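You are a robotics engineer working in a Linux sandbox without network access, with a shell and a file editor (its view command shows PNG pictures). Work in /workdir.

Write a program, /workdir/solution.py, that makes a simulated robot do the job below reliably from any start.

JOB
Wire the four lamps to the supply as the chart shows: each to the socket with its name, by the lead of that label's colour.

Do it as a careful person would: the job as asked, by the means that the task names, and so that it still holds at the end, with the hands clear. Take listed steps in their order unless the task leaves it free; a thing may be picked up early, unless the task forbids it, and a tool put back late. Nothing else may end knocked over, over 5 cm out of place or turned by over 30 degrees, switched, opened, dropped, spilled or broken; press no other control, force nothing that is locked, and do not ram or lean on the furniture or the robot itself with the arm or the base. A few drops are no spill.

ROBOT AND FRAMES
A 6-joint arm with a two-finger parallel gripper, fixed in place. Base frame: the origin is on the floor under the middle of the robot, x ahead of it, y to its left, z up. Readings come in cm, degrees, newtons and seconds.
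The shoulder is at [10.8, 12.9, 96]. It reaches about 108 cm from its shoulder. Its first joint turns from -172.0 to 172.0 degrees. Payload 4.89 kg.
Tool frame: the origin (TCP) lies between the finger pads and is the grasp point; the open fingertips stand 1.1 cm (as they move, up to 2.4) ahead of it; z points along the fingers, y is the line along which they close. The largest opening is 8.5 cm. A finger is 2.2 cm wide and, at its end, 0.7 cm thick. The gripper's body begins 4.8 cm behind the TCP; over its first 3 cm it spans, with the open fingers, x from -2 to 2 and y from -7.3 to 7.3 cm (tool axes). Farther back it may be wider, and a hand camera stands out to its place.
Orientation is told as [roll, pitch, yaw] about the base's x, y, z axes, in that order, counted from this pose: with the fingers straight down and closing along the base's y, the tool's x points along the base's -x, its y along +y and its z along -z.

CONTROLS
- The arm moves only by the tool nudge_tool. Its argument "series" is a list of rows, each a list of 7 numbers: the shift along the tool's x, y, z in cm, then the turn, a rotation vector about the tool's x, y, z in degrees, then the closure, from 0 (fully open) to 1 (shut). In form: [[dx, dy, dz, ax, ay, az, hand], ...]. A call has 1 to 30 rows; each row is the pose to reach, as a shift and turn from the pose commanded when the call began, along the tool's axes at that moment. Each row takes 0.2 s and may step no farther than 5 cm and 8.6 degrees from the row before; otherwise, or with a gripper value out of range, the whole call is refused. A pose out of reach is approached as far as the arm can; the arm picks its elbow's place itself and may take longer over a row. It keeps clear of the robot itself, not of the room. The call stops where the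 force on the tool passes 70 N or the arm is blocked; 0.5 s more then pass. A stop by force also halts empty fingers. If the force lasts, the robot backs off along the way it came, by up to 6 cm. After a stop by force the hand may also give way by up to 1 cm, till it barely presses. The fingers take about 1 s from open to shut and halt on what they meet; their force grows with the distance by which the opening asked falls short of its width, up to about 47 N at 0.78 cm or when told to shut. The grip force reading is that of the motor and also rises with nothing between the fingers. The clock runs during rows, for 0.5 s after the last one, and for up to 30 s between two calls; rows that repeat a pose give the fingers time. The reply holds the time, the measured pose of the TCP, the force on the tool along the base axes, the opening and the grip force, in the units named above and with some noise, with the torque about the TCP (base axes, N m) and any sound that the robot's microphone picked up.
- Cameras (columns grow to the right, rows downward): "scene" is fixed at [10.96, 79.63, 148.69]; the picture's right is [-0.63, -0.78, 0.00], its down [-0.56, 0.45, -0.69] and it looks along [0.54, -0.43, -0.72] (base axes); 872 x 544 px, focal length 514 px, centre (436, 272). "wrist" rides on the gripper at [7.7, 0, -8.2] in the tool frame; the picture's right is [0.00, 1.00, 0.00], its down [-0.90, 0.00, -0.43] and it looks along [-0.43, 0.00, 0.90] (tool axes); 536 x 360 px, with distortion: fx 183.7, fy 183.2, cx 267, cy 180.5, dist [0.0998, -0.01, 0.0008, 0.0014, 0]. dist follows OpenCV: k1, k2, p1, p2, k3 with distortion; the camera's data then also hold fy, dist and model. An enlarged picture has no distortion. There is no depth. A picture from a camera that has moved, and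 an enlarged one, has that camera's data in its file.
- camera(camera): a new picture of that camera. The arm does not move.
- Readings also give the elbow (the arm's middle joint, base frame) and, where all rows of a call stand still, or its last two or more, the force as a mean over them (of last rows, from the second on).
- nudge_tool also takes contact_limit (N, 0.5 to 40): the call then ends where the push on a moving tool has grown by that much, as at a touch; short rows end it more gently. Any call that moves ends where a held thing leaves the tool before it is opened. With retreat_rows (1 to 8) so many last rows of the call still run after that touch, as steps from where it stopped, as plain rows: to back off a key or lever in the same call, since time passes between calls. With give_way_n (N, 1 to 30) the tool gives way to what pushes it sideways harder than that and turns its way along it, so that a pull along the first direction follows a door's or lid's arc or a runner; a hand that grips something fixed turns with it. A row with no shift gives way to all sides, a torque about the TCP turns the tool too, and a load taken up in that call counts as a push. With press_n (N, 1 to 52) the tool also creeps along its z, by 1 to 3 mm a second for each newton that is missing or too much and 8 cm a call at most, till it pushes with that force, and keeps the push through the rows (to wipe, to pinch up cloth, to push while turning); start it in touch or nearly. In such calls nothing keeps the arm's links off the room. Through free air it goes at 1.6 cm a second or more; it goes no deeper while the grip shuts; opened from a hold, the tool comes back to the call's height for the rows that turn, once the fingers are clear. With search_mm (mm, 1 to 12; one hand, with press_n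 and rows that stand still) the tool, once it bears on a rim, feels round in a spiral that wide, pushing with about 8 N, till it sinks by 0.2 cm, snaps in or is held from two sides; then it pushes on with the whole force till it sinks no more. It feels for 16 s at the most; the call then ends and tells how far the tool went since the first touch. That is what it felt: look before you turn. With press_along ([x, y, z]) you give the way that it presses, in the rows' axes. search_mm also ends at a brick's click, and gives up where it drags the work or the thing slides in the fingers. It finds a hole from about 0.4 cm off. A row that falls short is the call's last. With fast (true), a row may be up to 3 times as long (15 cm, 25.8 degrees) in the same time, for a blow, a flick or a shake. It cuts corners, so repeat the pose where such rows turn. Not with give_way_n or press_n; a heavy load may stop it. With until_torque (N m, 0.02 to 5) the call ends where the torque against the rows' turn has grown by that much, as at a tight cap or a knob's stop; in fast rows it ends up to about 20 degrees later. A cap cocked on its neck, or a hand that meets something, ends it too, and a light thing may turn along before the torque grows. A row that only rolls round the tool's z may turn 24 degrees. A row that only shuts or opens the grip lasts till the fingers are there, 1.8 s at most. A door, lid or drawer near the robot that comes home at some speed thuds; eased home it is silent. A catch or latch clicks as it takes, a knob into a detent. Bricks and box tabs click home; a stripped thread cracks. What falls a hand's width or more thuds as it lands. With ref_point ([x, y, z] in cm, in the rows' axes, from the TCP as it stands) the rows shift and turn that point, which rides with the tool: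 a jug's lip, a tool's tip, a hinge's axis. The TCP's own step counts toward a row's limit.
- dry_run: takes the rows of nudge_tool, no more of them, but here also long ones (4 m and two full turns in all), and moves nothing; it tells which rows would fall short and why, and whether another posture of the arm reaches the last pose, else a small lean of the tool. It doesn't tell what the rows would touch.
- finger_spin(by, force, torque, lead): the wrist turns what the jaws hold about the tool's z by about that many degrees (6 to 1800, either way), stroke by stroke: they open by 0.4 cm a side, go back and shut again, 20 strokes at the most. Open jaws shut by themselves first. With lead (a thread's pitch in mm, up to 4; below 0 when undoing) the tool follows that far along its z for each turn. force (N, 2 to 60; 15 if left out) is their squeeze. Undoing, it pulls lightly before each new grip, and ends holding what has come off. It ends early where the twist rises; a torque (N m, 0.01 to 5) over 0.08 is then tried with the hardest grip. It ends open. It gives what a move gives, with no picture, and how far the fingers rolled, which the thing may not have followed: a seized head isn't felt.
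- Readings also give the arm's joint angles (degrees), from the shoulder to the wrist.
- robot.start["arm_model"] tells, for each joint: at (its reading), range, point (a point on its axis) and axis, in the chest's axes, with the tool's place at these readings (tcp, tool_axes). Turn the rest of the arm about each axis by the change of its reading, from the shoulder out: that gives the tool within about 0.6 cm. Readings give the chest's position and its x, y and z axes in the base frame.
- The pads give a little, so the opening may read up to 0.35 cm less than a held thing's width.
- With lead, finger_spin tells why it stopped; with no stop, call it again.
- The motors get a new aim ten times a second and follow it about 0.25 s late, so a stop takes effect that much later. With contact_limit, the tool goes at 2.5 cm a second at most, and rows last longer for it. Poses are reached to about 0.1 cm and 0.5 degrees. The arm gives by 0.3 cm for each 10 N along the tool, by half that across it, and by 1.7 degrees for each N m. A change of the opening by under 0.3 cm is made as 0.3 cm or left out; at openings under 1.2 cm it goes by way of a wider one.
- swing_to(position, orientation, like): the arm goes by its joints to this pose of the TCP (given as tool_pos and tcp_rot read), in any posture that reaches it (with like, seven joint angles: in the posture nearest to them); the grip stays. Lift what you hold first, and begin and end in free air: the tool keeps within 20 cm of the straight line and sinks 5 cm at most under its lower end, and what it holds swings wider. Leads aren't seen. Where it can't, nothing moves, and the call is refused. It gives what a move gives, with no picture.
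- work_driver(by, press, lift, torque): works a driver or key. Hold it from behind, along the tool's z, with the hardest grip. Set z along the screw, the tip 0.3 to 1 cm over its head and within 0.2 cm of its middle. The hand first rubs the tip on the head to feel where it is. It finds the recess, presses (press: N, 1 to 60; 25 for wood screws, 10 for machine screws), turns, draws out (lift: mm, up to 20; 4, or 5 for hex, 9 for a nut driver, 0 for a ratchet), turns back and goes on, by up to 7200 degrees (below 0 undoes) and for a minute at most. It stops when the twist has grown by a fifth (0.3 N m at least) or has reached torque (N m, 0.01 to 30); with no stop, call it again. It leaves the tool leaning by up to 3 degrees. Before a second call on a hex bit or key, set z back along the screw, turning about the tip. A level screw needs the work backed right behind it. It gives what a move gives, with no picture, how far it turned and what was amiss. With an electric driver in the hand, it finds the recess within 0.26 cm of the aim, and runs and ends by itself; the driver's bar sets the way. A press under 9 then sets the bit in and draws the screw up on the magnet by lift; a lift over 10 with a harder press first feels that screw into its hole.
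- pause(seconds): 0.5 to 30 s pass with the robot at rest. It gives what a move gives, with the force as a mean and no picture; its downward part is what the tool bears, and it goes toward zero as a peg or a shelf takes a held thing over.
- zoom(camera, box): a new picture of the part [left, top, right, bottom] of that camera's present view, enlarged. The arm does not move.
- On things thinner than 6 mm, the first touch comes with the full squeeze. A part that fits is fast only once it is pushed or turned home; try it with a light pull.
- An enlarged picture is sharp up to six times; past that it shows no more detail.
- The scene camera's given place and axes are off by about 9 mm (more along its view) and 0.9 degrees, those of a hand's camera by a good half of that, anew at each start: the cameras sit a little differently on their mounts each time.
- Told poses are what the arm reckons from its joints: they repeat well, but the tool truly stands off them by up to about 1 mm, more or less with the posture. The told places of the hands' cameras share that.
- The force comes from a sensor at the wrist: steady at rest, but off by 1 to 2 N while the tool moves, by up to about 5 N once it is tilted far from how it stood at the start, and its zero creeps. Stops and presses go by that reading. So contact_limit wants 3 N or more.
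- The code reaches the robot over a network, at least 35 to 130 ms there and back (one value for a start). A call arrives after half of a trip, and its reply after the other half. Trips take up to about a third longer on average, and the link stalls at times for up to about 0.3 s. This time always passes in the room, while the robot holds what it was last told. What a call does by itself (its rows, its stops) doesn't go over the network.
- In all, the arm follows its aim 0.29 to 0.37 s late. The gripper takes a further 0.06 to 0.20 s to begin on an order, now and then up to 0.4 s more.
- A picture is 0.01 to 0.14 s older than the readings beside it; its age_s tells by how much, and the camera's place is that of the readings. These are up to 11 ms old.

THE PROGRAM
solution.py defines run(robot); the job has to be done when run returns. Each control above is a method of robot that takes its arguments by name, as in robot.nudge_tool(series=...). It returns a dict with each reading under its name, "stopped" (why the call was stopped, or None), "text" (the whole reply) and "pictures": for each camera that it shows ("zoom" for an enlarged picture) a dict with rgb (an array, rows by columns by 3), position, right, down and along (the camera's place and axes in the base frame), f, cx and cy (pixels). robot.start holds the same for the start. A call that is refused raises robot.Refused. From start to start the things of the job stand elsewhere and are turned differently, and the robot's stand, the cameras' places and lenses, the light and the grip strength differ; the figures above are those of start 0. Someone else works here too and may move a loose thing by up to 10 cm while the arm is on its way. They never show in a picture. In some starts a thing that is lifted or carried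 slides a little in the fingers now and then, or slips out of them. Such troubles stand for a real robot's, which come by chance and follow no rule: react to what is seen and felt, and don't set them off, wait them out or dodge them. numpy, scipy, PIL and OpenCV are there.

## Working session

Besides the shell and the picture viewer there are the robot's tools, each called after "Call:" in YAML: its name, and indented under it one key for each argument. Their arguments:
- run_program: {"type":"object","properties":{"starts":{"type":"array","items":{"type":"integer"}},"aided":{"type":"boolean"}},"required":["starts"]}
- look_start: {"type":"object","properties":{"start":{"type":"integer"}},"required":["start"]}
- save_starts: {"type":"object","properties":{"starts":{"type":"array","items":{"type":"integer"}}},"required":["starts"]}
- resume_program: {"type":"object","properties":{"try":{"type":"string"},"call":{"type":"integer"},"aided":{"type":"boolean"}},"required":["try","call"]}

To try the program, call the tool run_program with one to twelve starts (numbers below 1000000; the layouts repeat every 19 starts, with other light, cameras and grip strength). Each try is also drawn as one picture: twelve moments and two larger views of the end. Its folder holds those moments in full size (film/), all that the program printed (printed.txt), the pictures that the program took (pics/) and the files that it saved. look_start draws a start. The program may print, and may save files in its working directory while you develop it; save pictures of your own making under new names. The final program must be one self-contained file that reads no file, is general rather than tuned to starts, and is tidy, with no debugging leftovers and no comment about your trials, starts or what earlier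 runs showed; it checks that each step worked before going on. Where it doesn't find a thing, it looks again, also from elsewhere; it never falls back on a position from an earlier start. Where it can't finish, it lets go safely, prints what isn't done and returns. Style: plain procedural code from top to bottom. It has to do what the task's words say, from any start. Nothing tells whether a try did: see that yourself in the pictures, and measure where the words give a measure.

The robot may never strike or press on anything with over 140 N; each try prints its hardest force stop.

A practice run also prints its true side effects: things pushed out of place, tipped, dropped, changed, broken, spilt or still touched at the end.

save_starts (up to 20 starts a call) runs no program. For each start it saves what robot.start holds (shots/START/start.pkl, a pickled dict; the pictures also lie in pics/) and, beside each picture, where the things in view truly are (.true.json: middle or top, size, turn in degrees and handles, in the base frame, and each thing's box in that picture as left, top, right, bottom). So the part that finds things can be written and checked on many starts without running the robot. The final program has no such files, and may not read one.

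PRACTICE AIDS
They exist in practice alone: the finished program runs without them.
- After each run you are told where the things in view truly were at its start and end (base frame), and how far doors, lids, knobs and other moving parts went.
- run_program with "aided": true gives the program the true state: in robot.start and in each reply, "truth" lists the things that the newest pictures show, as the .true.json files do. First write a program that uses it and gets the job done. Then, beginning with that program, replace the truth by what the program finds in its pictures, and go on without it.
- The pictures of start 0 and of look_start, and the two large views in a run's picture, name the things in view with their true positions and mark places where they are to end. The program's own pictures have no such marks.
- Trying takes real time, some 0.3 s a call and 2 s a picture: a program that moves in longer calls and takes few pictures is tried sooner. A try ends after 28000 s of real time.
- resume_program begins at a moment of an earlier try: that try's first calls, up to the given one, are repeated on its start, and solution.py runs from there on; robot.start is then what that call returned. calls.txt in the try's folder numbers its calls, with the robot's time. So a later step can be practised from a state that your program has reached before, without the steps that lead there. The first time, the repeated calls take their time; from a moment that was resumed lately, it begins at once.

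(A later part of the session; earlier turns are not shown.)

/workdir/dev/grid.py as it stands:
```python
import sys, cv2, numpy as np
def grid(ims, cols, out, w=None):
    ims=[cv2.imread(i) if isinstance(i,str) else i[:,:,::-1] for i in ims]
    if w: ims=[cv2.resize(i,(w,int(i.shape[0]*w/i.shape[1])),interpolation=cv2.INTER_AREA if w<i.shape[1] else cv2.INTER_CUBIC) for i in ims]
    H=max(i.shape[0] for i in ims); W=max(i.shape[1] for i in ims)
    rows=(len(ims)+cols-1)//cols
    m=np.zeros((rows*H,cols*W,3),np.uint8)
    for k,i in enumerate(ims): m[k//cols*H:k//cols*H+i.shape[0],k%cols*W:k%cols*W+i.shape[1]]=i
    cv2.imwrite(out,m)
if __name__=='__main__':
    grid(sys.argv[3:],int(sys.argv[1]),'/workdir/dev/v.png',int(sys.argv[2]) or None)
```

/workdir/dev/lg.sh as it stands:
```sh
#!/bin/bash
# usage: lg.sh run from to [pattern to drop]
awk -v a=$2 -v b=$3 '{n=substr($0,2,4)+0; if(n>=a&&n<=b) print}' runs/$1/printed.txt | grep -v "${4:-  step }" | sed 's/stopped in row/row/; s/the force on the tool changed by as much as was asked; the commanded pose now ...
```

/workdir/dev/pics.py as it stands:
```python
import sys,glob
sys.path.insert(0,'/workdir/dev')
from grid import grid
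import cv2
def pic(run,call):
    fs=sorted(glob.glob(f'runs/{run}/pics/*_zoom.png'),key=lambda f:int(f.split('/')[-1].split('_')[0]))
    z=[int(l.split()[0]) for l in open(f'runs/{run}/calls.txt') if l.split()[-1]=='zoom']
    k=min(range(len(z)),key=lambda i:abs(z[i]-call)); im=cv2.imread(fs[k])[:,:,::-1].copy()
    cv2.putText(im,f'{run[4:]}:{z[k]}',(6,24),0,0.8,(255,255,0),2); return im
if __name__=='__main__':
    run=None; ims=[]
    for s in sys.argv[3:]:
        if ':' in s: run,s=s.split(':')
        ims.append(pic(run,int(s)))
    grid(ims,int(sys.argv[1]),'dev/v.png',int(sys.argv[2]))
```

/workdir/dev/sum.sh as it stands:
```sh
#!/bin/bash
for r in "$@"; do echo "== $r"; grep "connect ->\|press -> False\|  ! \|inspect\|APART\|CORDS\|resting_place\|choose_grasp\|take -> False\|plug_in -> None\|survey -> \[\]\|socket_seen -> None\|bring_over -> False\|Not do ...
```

```bash
cd /workdir && dev/sum.sh 043_start121 043_start122 043_start123 043_start125 043_start126 043_start127 043_start128 043_start129 043_start135 043_start138 043_start143 043_start149 2>&1 | sed -e 's/cost [0-9.]* //g' -e 's/LIMIT None //g' -e 's/w 1.8 //g' -e 's/\[ *[0-9]*\] fit False a 10.0 \[ *[0-9]*\] rest [^h]*head -\?[0-9]*/R/g' -e 's/fit True a//g' | cut -c1-900
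```

```text
== 043_start121
R [ 37]  60.0 [ 68] = lamp red True 
[ 75]  54.0 [ 107] = lamp green True 
[ 116] fit True w 1.4 a 54.0 [ 148] = supply red True 
R [ 174]  48.0 [ 206] = supply green True 
R [ 232]  60.0 [ 264] = supply yellow True 
R [ 290]  54.0 [ 302] rest [28.5 -9. 0.7] head 45 [ 313]  60.0 [ 347] = lamp yellow True 
[ 356]  60.0 [ 390] = supply blue True 
[ 397]  54.0 [ 431] = lamp blue True 
[ 440] inspect -> open [] 
== 043_start122
R [ 30] ! row 4: F [-0.1, -0.3, 0.1] at [-32.53 -4.52 3.44] [ 39]  60.0 [ 69] = lamp red True 
R [ 95]  48.0 [ 132] = lamp green True 
R [ 149] ! row 4: F [0.1, -0.8, -0.3] at [-25.25 -4.52 3.65] [ 162] ! row 6: the force on the tool passed its limit at 70 N (the readings are from after the stop); the commanded [ 165] draw_out -> APART [-27.73 -1.99 1.01] 11 [ 171]  54.0 [ 203] = supply red True 
R [ 229]  48.0 [ 265] = supply green True 
[ 274]  60.0 [ 314] = supply yellow True 
[ 323]  54.0 [ 355] ! row 4: F [1.4, 0.9, 0.9] w 3.16 at [-14.67 -4.95 11.78] [ 356] ! row 1: F [2.4, 0.6, 1.2] w 3.16 at [-14.83 -5.79 11.83] [ 359] = lamp yellow True 
[ 368]  54.0 [ 401] = supply blue True 
[ 410]  54.0 [ 446] = lamp blue True 
[ 455] inspect -> open [] 
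== 043_start123
R [ 37]  60.0 [ 71] = lamp red True 
R [ 97]  60.0 [ 128] = lamp green True 
R [ 154]  48.0 [ 189] = supply red True 
R [ 215]  48.0 [ 247] = supply green True 
[ 256]  60.0 [ 289] = supply yellow True 
[ 298]  60.0 [ 333] = lamp yellow True 
[ 342]  60.0 [ 379] = supply blue True 
[ 388]  54.0 [ 403] socket_seen -> None [ 404] cords_at -> CORDS ['green'] [ 416] cords_at -> CORDS ['green'] [ 427] cords_at -> CORDS ['green'] [ 442] ! row 4: F [0.1, 1.1, -0.1] w 3.17 at [14.93 -5.38 11.87] [ 443] ! row 1: F [0.3, 0.5, 0.7] w 3.17 at [15.04 -5.67 11.92] [ 446] = lamp blue True 
[ 455] inspect -> open [] 
== 043_start125
R [ 37]  60.0 [ 71] = lamp red True 
[ 80]  60.0 [ 111] = lamp green True 
[ 120]  54.0 [ 153] = supply red True 
[ 162]  54.0 [ 194] = supply green True 
R [ 220]  60.0 [ 250] = supply yellow True 
R [ 276]  60.0 [ 314] = lamp yellow True 
[ 323]  54.0 [ 354] = supply blue True 
[ 363]  54.0 [ 397] = lamp blue True 
[ 406] inspect -> open [] 
== 043_start126
R [ 39]  60.0 [ 74] = lamp red True 
[ 83]  60.0 [ 115] = lamp green True 
R [ 141]  54.0 [ 163] press -> False 0.99 [ 194] = supply red True 
[ 203]  54.0 [ 227] press -> False 1.00 [ 256] = supply green True 
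R [ 282]  60.0 [ 314] = supply yellow True 
[ 323]  54.0 [ 357] ! row 4: F [1.3, 1.0, -0.8] w 3.2 at [-14.5 -4.79 11.66] [ 358] ! row 1: F [1.0, 1.0, -1.0] w 3.2 at [-14.63 -5.13 11.74] [ 361] = lamp yellow True 
R [ 387]  60.0 [ 419] = supply blue True 
[ 428]  54.0 [ 460] = lamp blue True 
[ 469] inspect -> open [] 
== 043_start127
R [ 39]  60.0 [ 72] = lamp red True 
R [ 98]  48.0 [ 118] press -> False 1.00 [ 131] press -> False 1.02 [ 147] press -> False 1.01 [ 171] = lamp green True 
R [ 197]  54.0 [ 227] = supply red True 
R [ 253]  48.0 [ 274] press -> False 1.03 [ 287] press -> False 1.01 [ 299] press -> False 1.02 [ 305] socket_seen -> None [ 331] = supply green True 
R [ 357]  60.0 [ 390] = supply yellow True 
[ 399]  54.0 [ 432] = lamp yellow True 
[ 441]  60.0 [ 471] = supply blue True 
[ 480]  54.0 [ 514] = lamp blue True 
[ 523] inspect -> open [] 
== 043_start128
R [ 39]  60.0 [ 70] = lamp red True 
R [ 96]  60.0 [ 131] = lamp green True 
[ 140]  54.0 [ 173] ! row 6: F [-0.2, 0.7, -0.6] w 3.16 at [ -9.11 -10.78 29.83] [ 174] = supply red True 
R [ 200]  60.0 [ 234] = supply green True 
R [ 260]  60.0 [ 290] = supply yellow True 
R [ 316]  60.0 [ 349] = lamp yellow True 
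[ 358]  60.0 [ 390] = supply blue True 
[ 399]  54.0 [ 431] = lamp blue True 
[ 440] inspect -> open [] 
== 043_start129
[ 22]  54.0 [ 54] = lamp red True 
[ 63]  54.0 [ 95] = lamp green True 
[ 104]  60.0 [ 136] = supply red True 
R [ 162]  54.0 [ 193] = supply green True 
R [ 219]  60.0 [ 251] = supply yellow True 
R [ 277]  54.0 [ 311] = lamp yellow True 
R [ 337]  60.0 [ 368] = supply blue True 
[ 377]  54.0 [ 399] press -> False 0.99 [ 427] = lamp blue True 
[ 436] inspect -> open [] 
== 043_start135
[ 22] fit False a -25.0 [ 25] ! row 5: F [-0.9, 0.6, 1.0] w 2.44 at [-17.87 7.05 4.98] [ 25] take -> False width 2.44 [ 34] fit False a -155.0 [ 40] rest [-28.5 -5. 0.7] head -30 [ 51]  60.0 [ 82] = lamp red True 
R [ 104]  60.0 [ 134] = lamp green True 
[ 143]  54.0 [ 176] = supply red True 
R [ 200]  48.0 [ 231] = supply green True 
R [ 257]  60.0 [ 265] ! row 8: the held thing left the tool; the commanded pose is now the measured one thud F [-0.7, -0.2, -1.7] w [ 265] bring_over -> False at [30.65 -5.2 11.02] [ 277]  60.0 [ 311] = supply yellow True 
R [ 335]  60.0 [ 371] = lamp yellow True 
R [ 397]  60.0 [ 429] = supply blue True 
[ 438]  60.0 [ 473] = lamp blue True 
[ 482] inspect -> open [] 
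== 043_start138
R [ 30] ! row 5: F [-0.4, 0.6, 0.9] at [-23.87 -8.56 2.91] [ 39]  60.0 [ 75] = lamp red True 
R [ 101]  60.0 [ 134] = lamp green True 
[ 143]  54.0 [ 176] = supply red True 
[ 185]  60.0 [ 221] = supply green True 
[ 237] draw_out -> APART [29.58 5.72 1.07] 17 [ 243]  60.0 [ 274] = supply yellow True 
[ 283] fit False w 1.4 a -25.0 [ 289] rest [27. -7. 0.95] head 45 down -0 roll 90 R [ 317]  48.0 [ 350] ! row 4: F [2.0, -1.1, 0.1] w 3.16 at [-14.3 -2.53 11.88] [ 351] ! row 1: F [4.4, 0.0, -0.7] w 3.2 at [-14.45 -3.8 11.79] [ 354] = lamp yellow True 
[ 363]  54.0 [ 395] = supply blue True 
[ 404]  54.0 [ 440] = lamp blue True 
[ 449] inspect -> open [] 
== 043_start143
R [ 39]  60.0 [ 71] = lamp red True 
R [ 97]  60.0 [ 129] = lamp green True 
[ 138]  54.0 [ 168] = supply red True 
[ 177]  60.0 [ 212] = supply green True 
[ 228] draw_out -> APART [34.04 0.11 0.66] 5 [ 234]  54.0 [ 267] = supply yellow True 
R [ 293]  60.0 [ 309] cords_at -> CORDS ['red'] [ 326] press -> False 1.00 [ 352] = lamp yellow True 
[ 361]  54.0 [ 394] = supply blue True 
[ 403]  54.0 [ 436] = lamp blue True 
[ 449] inspect -> open [('lamp', 'yellow')] 
[ 458] = lamp yellow True 
[ 471] inspect -> open [('lamp', 'yellow')] 
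[ 480] = lamp yellow True 
[ 493] inspect -> open [('lamp', 'yellow')] 
Not done: the yellow lead is not in its lamp socket.
== 043_start149
[ 22]  60.0 [ 53] = lamp red True 
[ 62] None [ 69] draw_out -> APART [20.27 5.58 0.7 ] 0 R [ 92]  60.0 [ 125] = lamp green True 
[ 134]  54.0 [ 166] = supply red True 
[ 175]  54.0 [ 207] = supply green True 
[ 216]  54.0 [ 237] press -> False 0.98 [ 250] press -> False 1.05 [ 273] = supply yellow True 
[ 282]  54.0 [ 314] = lamp yellow True 
[ 323]  54.0 [ 357] = supply blue True 
[ 366]  60.0 [ 387] press -> False 0.98 [ 411] = lamp blue True 
[ 420] inspect -> open [] 
```

```bash
cd /workdir && sed -n '/^\[ 29[3-9]/,/^\[ 353/p' runs/043_start143/printed.txt | cut -c1-150 | grep -v "^$" | head -90; dev/lg.sh 043_start143 436 495 | cut -c1-170 | grep -v '^$'; cat src/b_strips.py | sed -n '/def socket_seen/,$p'
```

```text
[ 293  533.6] plug_in -> [25.92 -8.03  0.8 ] head 43 down 8 roll 0 (1.9s)
[ 293  533.6] choose_grasp -> fit True cost 0.0 w 1.8 open 3.4 held [-0.36  0.    2.12] a 60.0 yaw 0.0 gap 0.30 
[ 295  540.0]     fit 295 moved [ 0.   -0.02  0.04] 1.3deg [1. 1. 1.] 
[ 297  542.9]     fit 297 moved [ 0. -0. -0.] 0.2deg [1. 1. 1.] 
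[ 298  544.7] take -> True width 1.8 
[ 300  546.0] pose_in_hand -> [-0.37 -0.02  2.04] a 60.0 yaw -0.2 gap 0.23 borne 4.9 est tilt 82.0 
[ 303  577.2] pose_in_hand -> [-0.38 -0.02  2.06] a 60.4 yaw -0.0 gap 0.24 borne 4.5 est tilt 0.3 (1.7s)
[ 304  582.8] bring_over -> True at [-12.03  11.07   8.19] (2.0s)
[ 306  585.2]       step [0. 0. 0.] at [-13.56  11.17   7.6 ] F [ 1.51 -1.38  0.14] 1.8
[ 307  586.5]       step [ 0.   0.  -0.4] at [-13.56  11.17   7.38] F [ 1.18 -1.08  3.84] 1.8
[ 308  586.5] pose_in_hand -> [-0.45 -0.03  2.12] a 59.6 yaw -0.1 gap 0.25 borne 4.3 est tilt 0.8 (1.3s)
[ 308  586.5] socket_seen -> [-0.06  0.04  0.  ] 
[ 309  588.8]       step [0.   0.   0.64] at [-13.58  11.19   7.8 ] F [ 0.85 -1.56 -0.7 ] 1.8
[ 309  588.8] cords_at -> CORDS ['red'] 
[ 309  588.8] take_aim -> [-0.45 -0.03  2.12] a 59.6 yaw -0.1 gap 0.25 tip [ 0.71 -0.03  4.11] (1.3s)
[ 315  602.9] sweep -> SWEPT at [-12.1   11.12   7.64] 
[ 317  605.3]       step [0. 0. 0.] at [-13.63  11.05   7.53] F [ 1.13 -0.92 -0.17] 1.8
[ 318  606.6]       step [ 0.   0.  -0.4] at [-13.64  11.02   7.3 ] F [ 1.56 -1.56  2.98] 1.8
[ 319  606.6] pose_in_hand -> [-0.43 -0.03  2.1 ] a 59.8 yaw -0.1 gap 0.25 borne 4.6 est tilt 0.4 
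[ 319  606.6] socket_seen -> [-0.03  0.08  0.  ] 
[ 320  607.8]       step [0.  0.  0.7] at [-13.58  11.05   7.88] F [ 0.57 -0.71  0.1 ] 1.8
[ 320  607.8] cords_at -> - 
[ 320  607.8] take_aim -> [-0.45 -0.04  2.14] a 59.8 yaw -0.1 gap 0.27 tip [ 0.71 -0.04  4.13] 
[ 322  611.0] line_up -> err [ 0.01 -0.02  0.05] 0.5 
[ 323  612.1]       step [0. 0. 0.] at [-12.05  11.08   7.75] F [ 0.64 -1.22  0.66] 1.8
[ 324  613.4]       step [ 0.    0.   -0.65] at [-12.07  11.07   7.34] F [ 0.47 -1.68  4.94] 1.8
[ 325  614.7]       step [-0.   -0.01 -0.3 ] at [-12.07  11.05   7.34] F [ 0.21 -3.27 10.98] 1.8
[ 326  615.8]       step [-0.01 -0.01  0.51] at [-12.07  11.08   7.34] F [ 0.78 -0.07  2.7 ] 1.8
[ 326  615.8] press -> False 1.00 
[ 328  616.9] pose_in_hand -> [-0.39 -0.02  2.06] a 58.9 yaw 0.1 gap 0.21 borne 4.7 est tilt 1.2 
[ 330  619.6]       step [0. 0. 0.] at [-13.63  11.16   7.63] F [ 1.1  -0.99  0.05] 1.8
[ 331  620.9]       step [ 0.   0.  -0.4] at [-13.59  11.15   7.29] F [ 1.11 -0.33  1.42] 1.8
[ 332  622.2]       step [ 0.    0.   -0.13] at [-13.59  11.14   7.28] F [ 1.05 -0.49  4.47] 1.8
[ 333  622.2] pose_in_hand -> [-0.43 -0.03  2.09] a 59.5 yaw 0.0 gap 0.23 borne 4.8 est tilt 0.8 
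[ 333  622.2] socket_seen -> [-0.05  0.06  0.  ] 
[ 334  623.7]       step [0.   0.   0.69] at [-13.61  11.18   7.8 ] F [ 0.78 -0.92 -0.7 ] 1.8
[ 334  623.7] cords_at -> - 
[ 334  623.7] take_aim -> [-0.44 -0.03  2.11] a 59.5 yaw 0.0 gap 0.24 tip [ 0.73 -0.03  4.09] 
[ 336  626.9] line_up -> err [-0.01  0.02 -0.03] 0.6 
[ 337  627.9]       step [0. 0. 0.] at [-12.1   11.13   7.63] F [ 0.38 -1.53 -0.05] 1.8
[ 338  629.2]       step [ 0.    0.   -0.57] at [-12.1   11.16   7.2 ] F [1.07 0.4  2.33] 1.8
[ 339  630.5]       step [ 0.01  0.02 -0.3 ] at [-12.09  11.14   7.08] F [ 0.53 -0.97  6.  ] 1.8
[ 340  631.8]       step [ 0.    0.01 -0.3 ] at [-12.09  11.16   6.87] F [ 1.21 -1.26  9.28] 1.8
[ 341  633.1]       step [ 0.01  0.   -0.3 ] at [-12.09  11.12   6.81] F [ 1.82 -2.07 14.11] 1.8
[ 342  634.4]       step [ 0.02 -0.01 -0.3 ] at [-12.09  11.14   6.74] F [-0.2  -1.   17.08] 1.8
[ 343  634.4]   ! nudge_tool None snap F [-3.7, -3.1, 18.3] w 1.8 at [-11.99  11.15   6.26]
[ 343  635.6]       step [-0.01  0.01 -0.45] at [-12.1   11.11   6.29] F [-0.37 -4.41 18.42] 1.8
[ 344  636.9]       step [ 0.   0.  -0.3] at [-12.1   11.1    6.28] F [-1.72 -4.49 23.98] 1.8
[ 345  638.2]       step [ 0.   0.  -0.3] at [-12.1   11.1    6.28] F [-1.81 -5.15 29.74] 1.8
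[ 346  639.3]       step [-0.01 -0.02  1.44] at [-12.1   11.14   6.3 ] F [-1.63  1.34  3.6 ] 1.8
[ 346  639.3] press -> True 0.00 
[ 352  662.2] come_clear -> at [-16.15  -9.83  29.99] 
[ 352  662.2] connect -> ======= lamp yellow True (14.8s)
[ 352  662.2] connect ======= supply blue
[ 355  664.2] survey -> [[-19.5, -2.6], [-34.1, 9.7]] 
[ 361  671.0] plug_in -> [-19.39  -2.63   0.94] head -15 down 15 roll 1 (2.1s)
[ 361  671.0] choose_grasp -> fit True cost 0.5 w 1.8 open 3.4 held [-0.12 -0.    2.08] a 54.0 yaw -0.0 gap 0.30 
[ 363  677.0]     fit 363 moved [ 0.   -0.08  0.01] 1.2deg [1. 1. 1.] 
[ 365  679.7]     fit 365 moved [-0.02  0.01 -0.  ] 0.2deg [1. 1. 1.] 
[ 366  681.5] take -> True width 1.8 
[ 368  682.8] pose_in_hand -> [-0.06 -0.01  2.06] a 55.2 yaw -0.2 gap 0.33 borne 4.6 est tilt 73.5 
[ 370  699.9] pose_in_hand -> [-0.05 -0.02  2.05] a 53.9 yaw -0.1 gap 0.31 borne 4.9 est tilt 1.4 (1.2s)
[ 370  699.9] bring_over -> True at [ 2.99 -1.08 10.55] (1.3s)
[ 372  703.8]       step [0. 0. 0.] at [ 4.54 -1.31  8.46] F [ 0.56 -1.44  0.34] 1.8
[ 373  705.1]       step [ 0.   0.  -0.4] at [ 4.55 -1.32  8.14] F [ 0.96 -1.26  2.13] 1.8
[ 374  706.6]       step [ 0.    0.   -0.13] at [ 4.55 -1.33  8.14] F [ 0.65 -1.61  4.94] 1.8
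[ 375  706.6] pose_in_hand -> [-0.09 -0.01  2.08] a 54.3 yaw 0.1 gap 0.33 borne 4.9 est tilt 0.7 
[ 375  706.6] socket_seen -> [-0.01  0.03  0.  ] 
[ 376  707.7]       step [0.   0.   0.71] at [ 4.5  -1.29  8.61] F [ 1.06 -1.34 -1.3 ] 1.8
[ 376  707.7] cords_at -> - 
[ 376  707.7] take_aim -> [-0.11 -0.02  2.12] a 54.3 yaw 0.1 gap 0.35 tip [ 1.23 -0.01  3.99] 
[ 379  712.6] line_up -> err [ 0.02 -0.02 -0.04] 0.4 
[ 380  713.7]       step [0. 0. 0.] at [ 2.99 -1.32  8.47] F [ 0.62 -1.4  -0.61] 1.8
[ 381  715.0]       step [ 0.    0.   -0.57] at [ 2.98 -1.27  8.11] F [0.64 0.23 2.38] 1.8
[ 382  716.3]       step [ 0.    0.02 -0.3 ] at [ 2.94 -1.25  7.8 ] F [ 0.02 -0.76  5.1 ] 1.8
[ 383  717.6]       step [-0.01  0.01 -0.3 ] at [ 2.97 -1.24  7.66] F [ 0.83 -1.32  8.77] 1.8
[ 384  718.9]       step [ 0.   0.  -0.3] at [ 2.96 -1.29  7.55] F [-0.28 -1.87 12.52] 1.8
[ 385  718.9]   ! nudge_tool None snap F [-0.4, -0.4, 8.4] w 1.8 at [ 3.06 -1.27  7.12]
[ 385  720.2]       step [-0.01 -0.01 -0.3 ] at [ 2.96 -1.29  7.15] F [-0.23 -0.68  8.61] 1.8
[ 386  721.5]       step [ 0.   0.  -0.3] at [ 2.96 -1.31  7.14] F [-0.62 -1.66 15.37] 1.8
[ 387  722.8]       step [ 0.   0.  -0.3] at [ 2.97 -1.31  7.13] F [-1.17 -1.9  22.2 ] 1.8
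[ 388  724.0]       step [-0. -0.  1.] at [ 2.97 -1.28  7.15] F [0.71 0.85 1.3 ] 1.8
[ 388  724.0] press -> True -0.01 
[ 394  741.1] come_clear -> at [  2.81 -10.21  30.05] 
[ 394  741.1] connect -> ======= supply blue True (5.9s)
[ 394  741.1] connect ======= lamp blue
[ 397  742.8] survey -> [[-29.1, 10.5]] 
[ 403  749.6] plug_in -> [-29.06  10.58   0.73] head -72 down 4 roll 2 (1.7s)
[ 403  749.6] choose_grasp -> fit True cost 1.3 w 1.8 open 3.4 held [-0.4  -0.    2.29] a 54.0 yaw 0.0 gap 0.30 
[ 405  756.0]     fit 405 moved [-0.   -0.09 -0.01] 0.5deg [1. 1. 1.] 
[ 436  846.0] come_clear -> at [ 15.92 -10.64  30.1 ] 
[ 436  846.0] connect -> ======= lamp blue True (5.6s)
[ 438  847.7]     fit 438 moved [-0.02  0.07 -0.02] 0.7deg [1.   0.17 1.  ] 
[ 439  847.7]     fit 439 moved [-0.02 -0.01  0.04] 1.3deg [1.   0.67 1.  ] 
[ 440  847.7]     fit 440 moved [-0.04  0.03  0.05] 0.9deg [1.  0.5 1. ] 
[ 441  847.7]     fit 441 moved [-0.09 -0.06  0.44] 2.4deg [1.   0.   0.88] 
[ 442  847.7]     fit 442 moved [-0.02  0.03  0.07] 0.5deg [1. 0. 1.] 
[ 443  847.7]     fit 443 moved [-0.08  0.    0.12] 1.5deg [1. 0. 1.] 
[ 444  847.7]     fit 444 moved [ 0.02 -0.02  0.18] 0.7deg [1. 0. 1.] 
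[ 445  847.7]     fit 445 moved [-0.01 -0.04  0.16] 1.2deg [1. 0. 1.] 
[ 447  852.6]     fit 447 moved [-0.08 -0.1   0.36] 2.4deg [1.   0.17 0.86] 
[ 449  855.7]     fit 449 moved [-0.1   0.08  0.27] 2.1deg [1.   0.   0.71] 
[ 449  855.7] inspect -> open [('lamp', 'yellow')] (3.3s)
[ 449  855.7] connect ======= lamp yellow
[ 452  858.4] survey -> [[-13.4, 13.8]] 
[ 458  865.1] plug_in -> [-12.17  12.47   4.96] head 130 down 86 roll 51 (6.3s)
[ 458  865.1] connect -> ======= lamp yellow True (7.3s)
[ 460  874.9]     fit 460 moved [-0.03  0.06 -0.04] 0.6deg [1.   0.33 1.  ] 
[ 461  874.9]     fit 461 moved [-0.04 -0.01  0.04] 1.2deg [1.  0.5 1. ] 
[ 462  874.9]     fit 462 moved [-0.06  0.03  0.04] 0.9deg [1.   0.17 1.  ] 
[ 463  874.9]     fit 463 moved [-0.1  -0.07  0.44] 2.5deg [1. 0. 1.] 
[ 464  874.9]     fit 464 moved [-0.03  0.02  0.07] 0.4deg [1. 0. 1.] 
[ 465  874.9]     fit 465 moved [-0.09 -0.    0.11] 1.5deg [1. 0. 1.] 
[ 466  874.9]     fit 466 moved [ 0.   -0.02  0.16] 0.9deg [1. 0. 1.] 
[ 467  874.9]     fit 467 moved [-0.02 -0.04  0.14] 1.2deg [1. 0. 1.] 
[ 469  880.5]     fit 469 moved [-0.12 -0.13  0.38] 2.3deg [1.   0.5  0.86] 
[ 471  883.6]     fit 471 moved [-0.08  0.08  0.29] 2.1deg [1.   0.   0.67] 
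[ 471  883.6] inspect -> open [('lamp', 'yellow')] (4.1s)
[ 471  883.6] connect ======= lamp yellow
[ 474  886.2] survey -> [[-13.4, 13.8]] 
[ 480  892.9] plug_in -> [-12.18  12.49   4.93] head 129 down 86 roll 52 (2.4s)
[ 480  892.9] connect -> ======= lamp yellow True (3.4s)
[ 482  898.7]     fit 482 moved [-0.02  0.06 -0.04] 0.6deg [1.   0.17 1.  ] 
[ 483  898.7]     fit 483 moved [-0.02 -0.01  0.04] 1.5deg [1.  0.5 1. ] 
[ 484  898.7]     fit 484 moved [-0.04  0.03  0.05] 0.9deg [1.   0.33 1.  ] 
[ 485  898.7]     fit 485 moved [-0.09 -0.06  0.43] 2.6deg [1. 0. 1.] 
[ 486  898.7]     fit 486 moved [-0.02  0.02  0.07] 0.5deg [1. 0. 1.] 
[ 487  898.7]     fit 487 moved [-0.08  0.    0.11] 1.4deg [1. 0. 1.] 
[ 488  898.7]     fit 488 moved [ 0.02 -0.02  0.16] 0.8deg [1. 0. 1.] 
[ 489  898.7]     fit 489 moved [-0.01 -0.04  0.15] 1.2deg [1. 0. 1.] 
[ 491  904.0]     fit 491 moved [-0.07 -0.1   0.33] 2.5deg [1.   0.33 0.86] 
[ 493  907.1]     fit 493 moved [-0.1   0.08  0.31] 2.1deg [1.   0.   0.67] 
[ 493  907.1] inspect -> open [('lamp', 'yellow')] (3.4s)
def socket_seen(view, name, colour):
    """Where on the strip's top the picture shows that socket's hole, which is darker than its rim, or None."""
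    local, tangents = (part @ turned(UP * world["strips"][name]["yaw"]).T for part in rectangle(*HOLE))
    local, reckoned = local + HOLE_RAISED * UP, socket_of(name, colour)
    places = product(np.arange(-0.25, 0.26, 0.025), np.arange(-0.45, 0.46, 0.025), [0])
    places = reckoned + np.array(list(places)) @ world["board"].T
    normals, pixels = outward(view, reckoned + local, tangents, reckoned)[1], project(view, places[:, None] + local)
    inner, outer = (sample(layer(view, "light"), pixels + side * normals) for side in (-1.5, 1.5))
    middle = places[np.argmax(np.mean(np.tanh(8 * (outer - inner) / (outer + inner + 10)), 1))]
    for _ in range(2):
        pixels = project(view, middle + local)
        offset, steep = find_edges(view, "light", pixels, normals, 2.5, 1, 2.0)
        seen, pixels = steep > 1.5, pixels + normals * offset[:, None]
        if seen.mean() < 0.7:
            return None
        middle = np.r_[least_squares(
            lambda x: np.sum((project(view, np.r_[x, reckoned[2]] + local) - pixels) * normals, -1)[seen],
            middle[:2], loss="soft_l1").x, reckoned[2]]
    return middle if abs((middle - reckoned) @ world["board"][:, 0]) < 0.2 else None


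def cords_at(view, name, colour):
    """The colours of the cords that the picture shows round that socket's hole, where the plug or a finger
    would pinch them."""
    spots = np.array(list(product(np.arange(-1.5, 1.51, 0.1), np.arange(-1.0, 1.11, 0.1), [0])))
    spots = spots[(np.abs(spots[:, :2]) > np.divide(HOLE, 2) + 0.15).any(1)]
    pixels = project(view, socket_of(name, colour) + spots @ world["board"].T)
    return [other for other in HUES if np.mean(sample(layer(view, other), pixels) > 0.25) > 0.06]


def label_marks(view, name, colour, reach):
    """Where the picture shows that label's edges, within reach (cm) of where they are expected."""
    strip = world["strips"][name]
    local, tangents = rectangle(*STRIPS[name]["label"])
    local[:, 0] += place_in_row(name, strip, colour)
    points = strip_point(strip, *local.T)
    pixels, normals = outward(view, points, tangents @ turned(UP * strip["yaw"]).T, points.mean(0))
    scale = view["f"][0] / np.linalg.norm(points.mean(0) - view["at"])
    offset, steep = find_edges(view, ("chroma", colour), pixels, normals, max(reach * scale, 1.5), -1, 0.2 * scale)
    seen = (steep > 3) & (steep > 0.5 * np.percentile(steep, 80))
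    return local[seen], normals[seen], (pixels + normals * offset[:, None])[seen]


def label_middle(view, name, colour):
    """The pixel at the middle of that label, if the picture shows it whole near where it is expected."""
    corners = project(view, label_corners(name, world["strips"][name], colour))
    if not in_picture(view, corners).all():
        return None
    area, length = cv2.contourArea(corners.astype(np.float32)), np.linalg.norm(corners[0] - corners[2])
    mask = cv2.morphologyEx((layer(view, colour) > 0.2).astype(np.uint8), cv2.MORPH_CLOSE, np.ones((3, 3)))
    near = [middle for middle, hull in patches(mask, 0.75 * area)
            if cv2.contourArea(hull.astype(np.float32)) < 1.4 * area
            and np.linalg.norm(middle - corners.mean(0)) < 0.55 * length]
    return min(near, key=lambda m: np.linalg.norm(m - corners.mean(0))) if near else None


def calibrate(views):
    """Fit the hand camera's mount and both strips to the labels in several pictures; gives the miss in pixels."""
    strips = world["strips"]

    def adopt(x):
        world["mount"] = x[:6]
        for strip, part in zip(strips.values(), x[6:].reshape(-1, 4)):
            strip["middle"], strip["yaw"] = part[:3], part[3]
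        return [remounted(view, x[:6]) for view in views]

    def misses(x, marks):
        mounted = adopt(x)
        parts = [np.sum((project(mounted[k], strip_point(strips[name], *local.T)) - pixels) * normals, -1)
                 for k, name, local, normals, pixels in marks]
        return np.concatenate(parts + [0.3 * x[:6]])

    x = np.concatenate([world["mount"]] + [np.r_[strip["middle"], strip["yaw"]] for strip in strips.values()])
    for reach in (None, None, 0.25, 0.12, 0.1):
        marks = []
        for (k, view), name, colour in product(enumerate(adopt(x)), strips, HUES):
            if reach:
                marks.append((k, name, *label_marks(view, name, colour, reach)))
            elif (middle := label_middle(view, name, colour)) is not None:
                local = [[place_in_row(name, strips[name], colour), 0, 0]] * 2
                marks.append((k, name, np.array(local), np.eye(2), np.array([middle] * 2)))
        if len(marks) < 3 * len(views):
            return np.inf
        fit = least_squares(misses, x, args=(marks,), loss="cauchy", f_scale=0.4 if reach else 2.0, max_nfev=25)
        x = fit.x
    adopt(x)
    return np.median(np.abs(fit.fun)) if len(fit.fun) > 60 * len(views) else np.inf
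```

```bash
cd /workdir && python3 dev/pics.py 3 600 043_start143:303 308 320 328 333 347 449 454 456
```

```text
(no output)
```

View /workdir/dev/v.png

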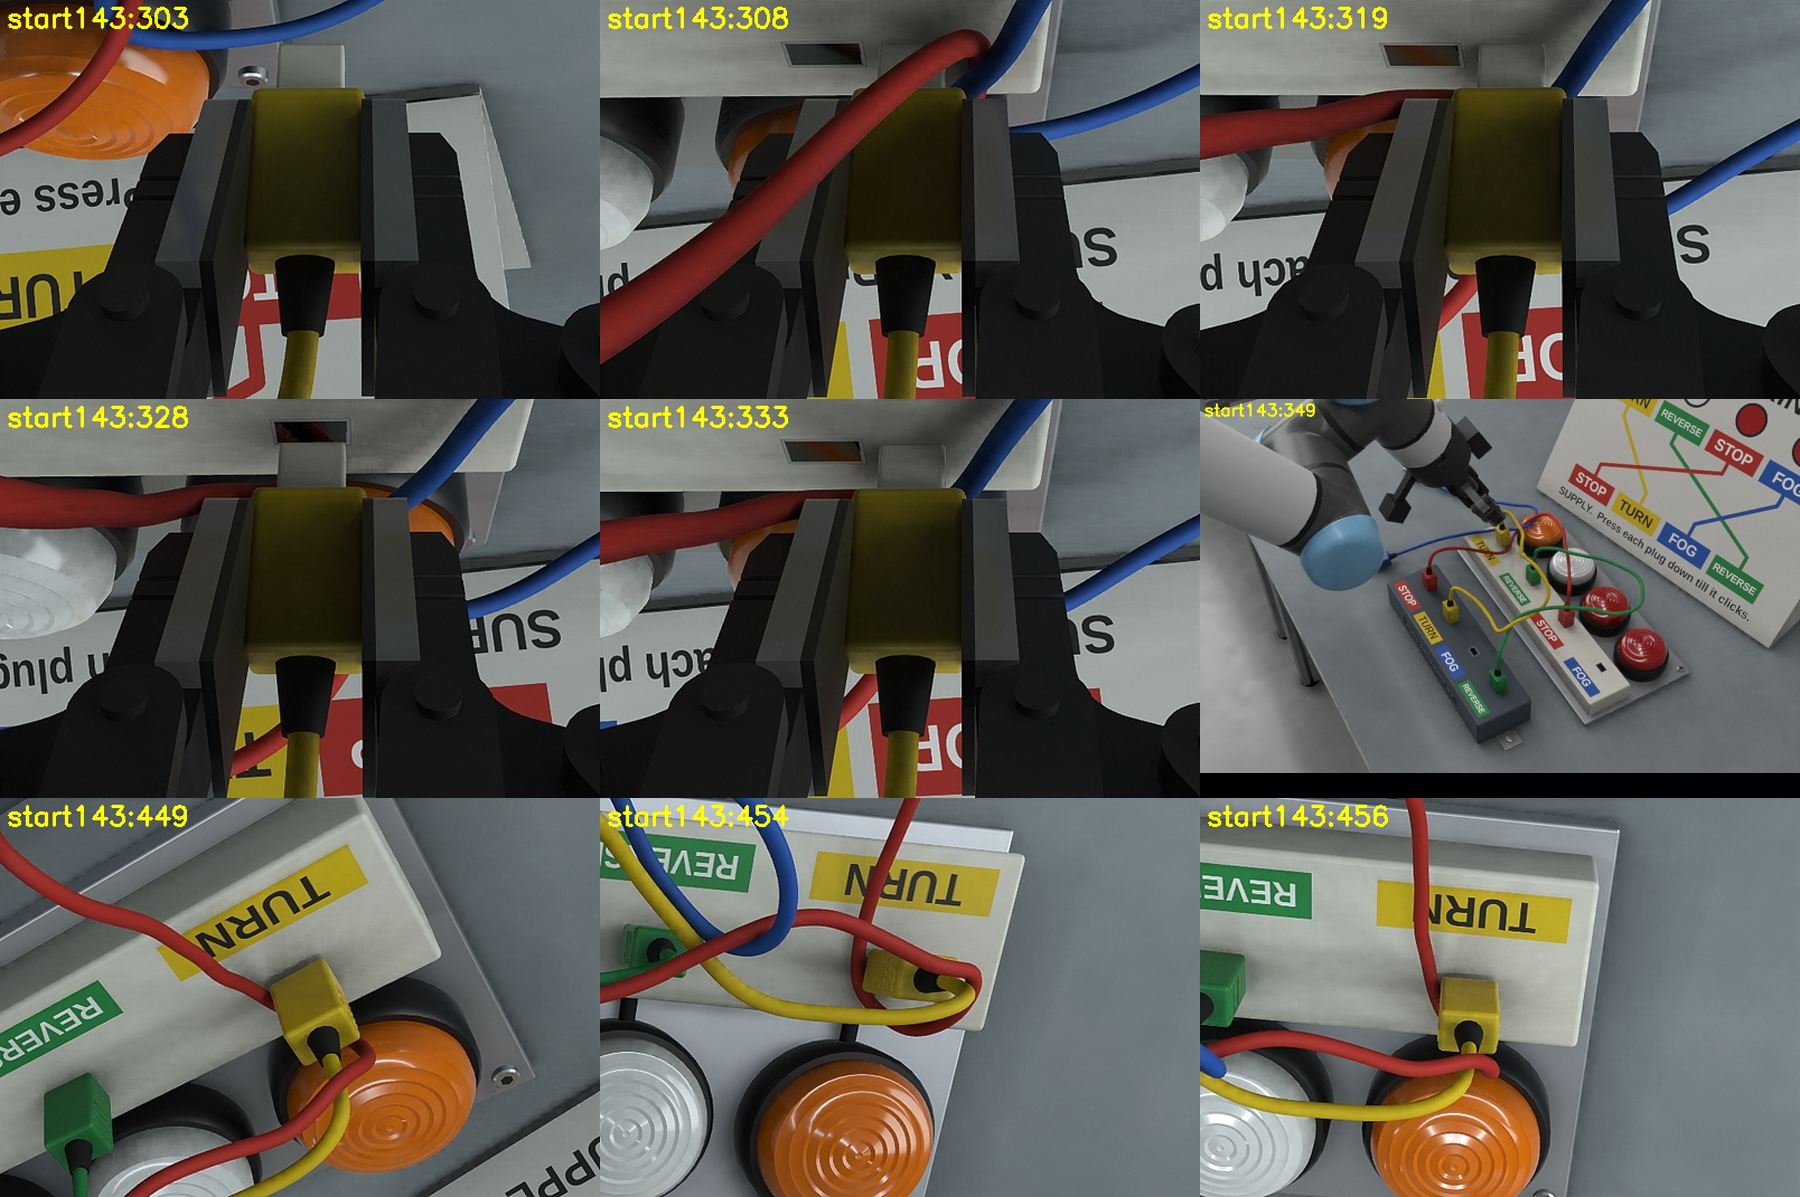

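```bash
cd /workdir && dev/lg.sh 043_start123 298 335 | cut -c1-150 | grep -v '^$' | grep -v "    fit"; dev/lg.sh 043_start123 446 456 | cut -c1-150| grep -v '^$'; python3 dev/pics.py 3 600 043_start123:308 313 330 449 450 451 452 453 454; printf 'def run(robot):\n    robot.pause(seconds=1)\n    robot.camera(camera="scene")\n' > solution.py
```

```text
[ 298  548.9] plug_in -> [29.24 -5.78  0.64] head 102 down 0 roll 0 (2.0s)
[ 298  548.9] choose_grasp -> fit True cost 0.4 w 1.8 open 3.4 held [-0.65  0.    2.29] a 60.0 yaw 0.0 gap 0.30 
[ 304  563.0] take -> True width 1.8 
[ 306  564.3] pose_in_hand -> [-0.86  0.03  2.34] a 61.2 yaw 0.1 gap 0.27 borne 4.8 est tilt 89.1 
[ 309  596.4] pose_in_hand -> [-0.91  0.04  2.39] a 60.6 yaw 0.2 gap 0.28 borne 4.6 est tilt 0.5 
[ 310  600.5] bring_over -> True at [-11.91  10.53   8.22] 
[ 314  604.1] pose_in_hand -> [-0.94  0.03  2.42] a 60.0 yaw -0.0 gap 0.27 borne 4.8 est tilt 0.4 
[ 314  604.1] socket_seen -> [0.01 0.08 0.  ] 
[ 315  605.4] cords_at -> - 
[ 315  605.4] take_aim -> [-0.98  0.03  2.5 ] a 60.0 yaw -0.0 gap 0.32 tip [0.17 0.03 4.49] 
[ 316  606.9] line_up -> err [-0.03  0.01  0.04] 0.4 
[ 324  615.5]   ! nudge_tool None snap F [-1.3, 1.1, 25.4] w 1.8 at [-11.84  10.41   6.22]
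[ 327  620.3] press -> True -0.05 
[ 333  643.1] come_clear -> at [-16.   -10.55  30.03] 
[ 333  643.1] connect -> ======= lamp yellow True (5.1s)
[ 333  643.1] connect ======= supply blue
[ 446  870.0] come_clear -> at [24.02  3.98 29.97] 
[ 446  870.0] connect -> ======= lamp blue True (7.3s)
[ 448  873.3]     fit 448 moved [ 0.    0.06 -0.09] 0.7deg [1.   0.33 1.  ] 
[ 449  873.3]     fit 449 moved [ 0.   -0.01  0.  ] 0.8deg [0.78 0.17 0.5 ] 
[ 450  873.3]     fit 450 moved [-0.    0.02 -0.01] 0.3deg [0.7  0.17 1.  ] 
[ 451  873.3]     fit 451 moved [-0.09 -0.07  0.18] 2.8deg [1.   0.5  0.25] 
[ 452  873.3]     fit 452 moved [0.   0.01 0.04] 0.2deg [1. 1. 1.] 
[ 453  873.3]     fit 453 moved [ 0.01 -0.05 -0.01] 1.6deg [1.   0.75 1.  ] 
[ 454  873.3]     fit 454 moved [ 0.04 -0.04  0.16] 0.8deg [1.  0.5 1. ] 
[ 455  873.3]     fit 455 moved [ 0.02 -0.04  0.12] 0.2deg [1. 1. 1.] 
[ 455  873.3] inspect -> open [] (2.3s)
```

View /workdir/dev/v.png

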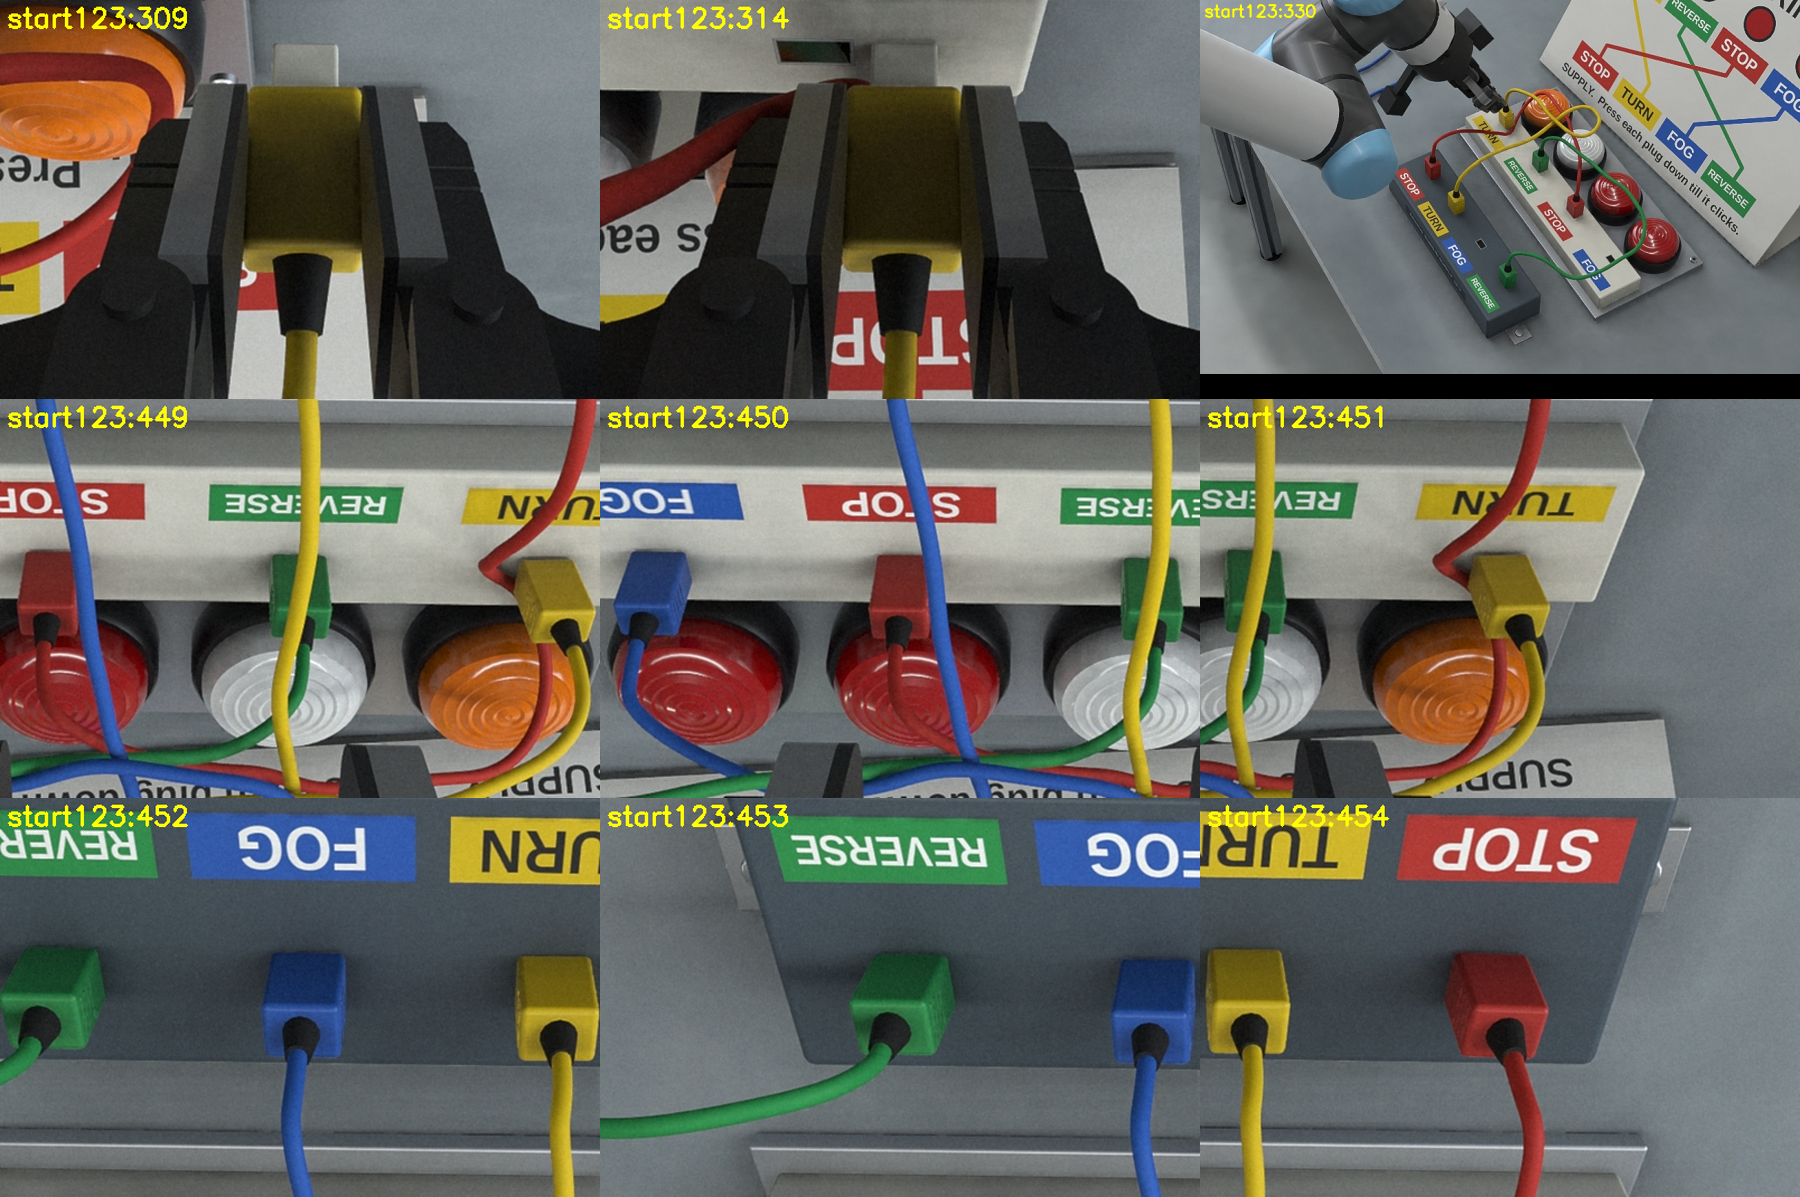

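Call:
resume_program:
  try: "043_start143"
  call: 349

```text
start 143: the program ran to its end; ended at 646 s after 2 calls; force stops 0; side effects: none; picture: runs/044_start143/film.png
truly, at the start (base frame, cm): blue test lead middle [44.1, 76.4, 74.4]; blue plug middle [30.9, 77.7, 74.7], turned -84.0 degrees; blue plug middle [32.1, 73.1, 74.7], turned -87.0 degrees; red test lead middle [44.2, 70.2, 74.5]; red plug middle [38.0, 58.8, 74.7], turned -19.0 degrees; red plug middle [42.7, 57.5, 74.7], turned -18.0 degrees; green test lead middle [86.4, 31.4, 74.4]; green plug middle [73.4, 30.4, 74.7], turned -80.0 degrees; green plug middle [75.0, 26.0, 74.7], turned -73.0 degrees; yellow test lead middle [93.7, 25.8, 74.4]; yellow plug middle [83.6, 18.1, 74.7], turned -45.0 degrees; yellow plug middle [87.0, 14.8, 74.7], turned -42.0 degrees
truly, at the end (base frame, cm): blue test lead middle [49.1, 62.1, 76.7]; blue plug middle [36.9, 70.7, 74.7], turned -113.0 degrees; blue plug middle [38.5, 51.7, 75.0], turned -60.0 degrees; red test lead middle [57.8, 53.5, 81.4]; red plug middle [47.8, 46.3, 79.5], turned -46.0 degrees; red plug middle [65.8, 46.0, 78.7], turned -45.0 degrees; green test lead middle [66.6, 43.7, 86.0]; green plug middle [60.1, 51.6, 78.7], turned -46.0 degrees; green plug middle [60.4, 33.6, 79.5], turned -44.0 degrees; yellow test lead middle [58.5, 45.1, 85.5]; yellow plug middle [52.0, 42.1, 79.5], turned -46.0 degrees; yellow plug middle [54.3, 57.2, 79.0], turned -45.0 degrees; wiring chart middle [78.2, 70.4, 87.3], turned -31.0 degrees
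```

```bash
cd /workdir && dev/lg.sh 043_start122 140 172 | cut -c1-330 | grep -v '^$'; sed -n '158,166p' runs/043_start122/calls.txt | cut -c1-400; python3 dev/pics.py 3 600 043_start122:154 156 158 165 167 171
```

```text
[ 141  264.5] plug_in -> [-19.99   0.4    0.64] head -42 down 0 roll 0 (2.3s)
[ 141  264.5] choose_grasp -> fit False cost 0.0 w 1.8 open 3.4 held [ 0.16 -0.    2.01] a 10.0 yaw -0.0 gap 0.30 
[ 143  271.6]     fit 143 moved [0.05 0.03 0.01] 0.0deg [1. 1. 1.] 
[ 145  274.4]     fit 145 moved [-0.01  0.03  0.  ] 0.1deg [1.   1.   0.67] 
[ 146  276.4] take -> True width 1.8 
[ 147  277.7] resting_place -> [-25.5   -5.     0.73] head -30 down 0 roll 0 (1.4s)
[ 149  284.0]   ! nudge_tool row 4: LIMIT None F [0.1, -0.8, -0.3] w 1.8 at [-25.25  -4.52   3.65]
[ 158  297.8] plug_in -> [-25.07  -4.48   1.01] head -59 down 4 roll 18 (1.9s)
[ 162  308.4]   ! nudge_tool row 6: the force on the tool passed its limit at 70 N (the readings are from after the stop); the commanded pose is now the measured one None
[ 165  315.8] draw_out -> APART [-27.73  -1.99   1.01] 11 
[ 171  324.2] plug_in -> [-27.39  -1.89   0.83] head -67 down -0 roll 8 (1.9s)
[ 171  324.2] choose_grasp -> fit True cost 1.1 w 1.8 open 3.4 held [-0.6   0.    2.43] a 54.0 yaw -0.0 gap 0.30 
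158 297.9 s zoom
159 304.4 s nudge_tool
160 306.8 s nudge_tool
161 308.4 s nudge_tool
162 311.2 s nudge_tool
163 312.5 s nudge_tool
164 315.8 s nudge_tool
165 316.0 s zoom
166 319.6 s nudge_tool
```

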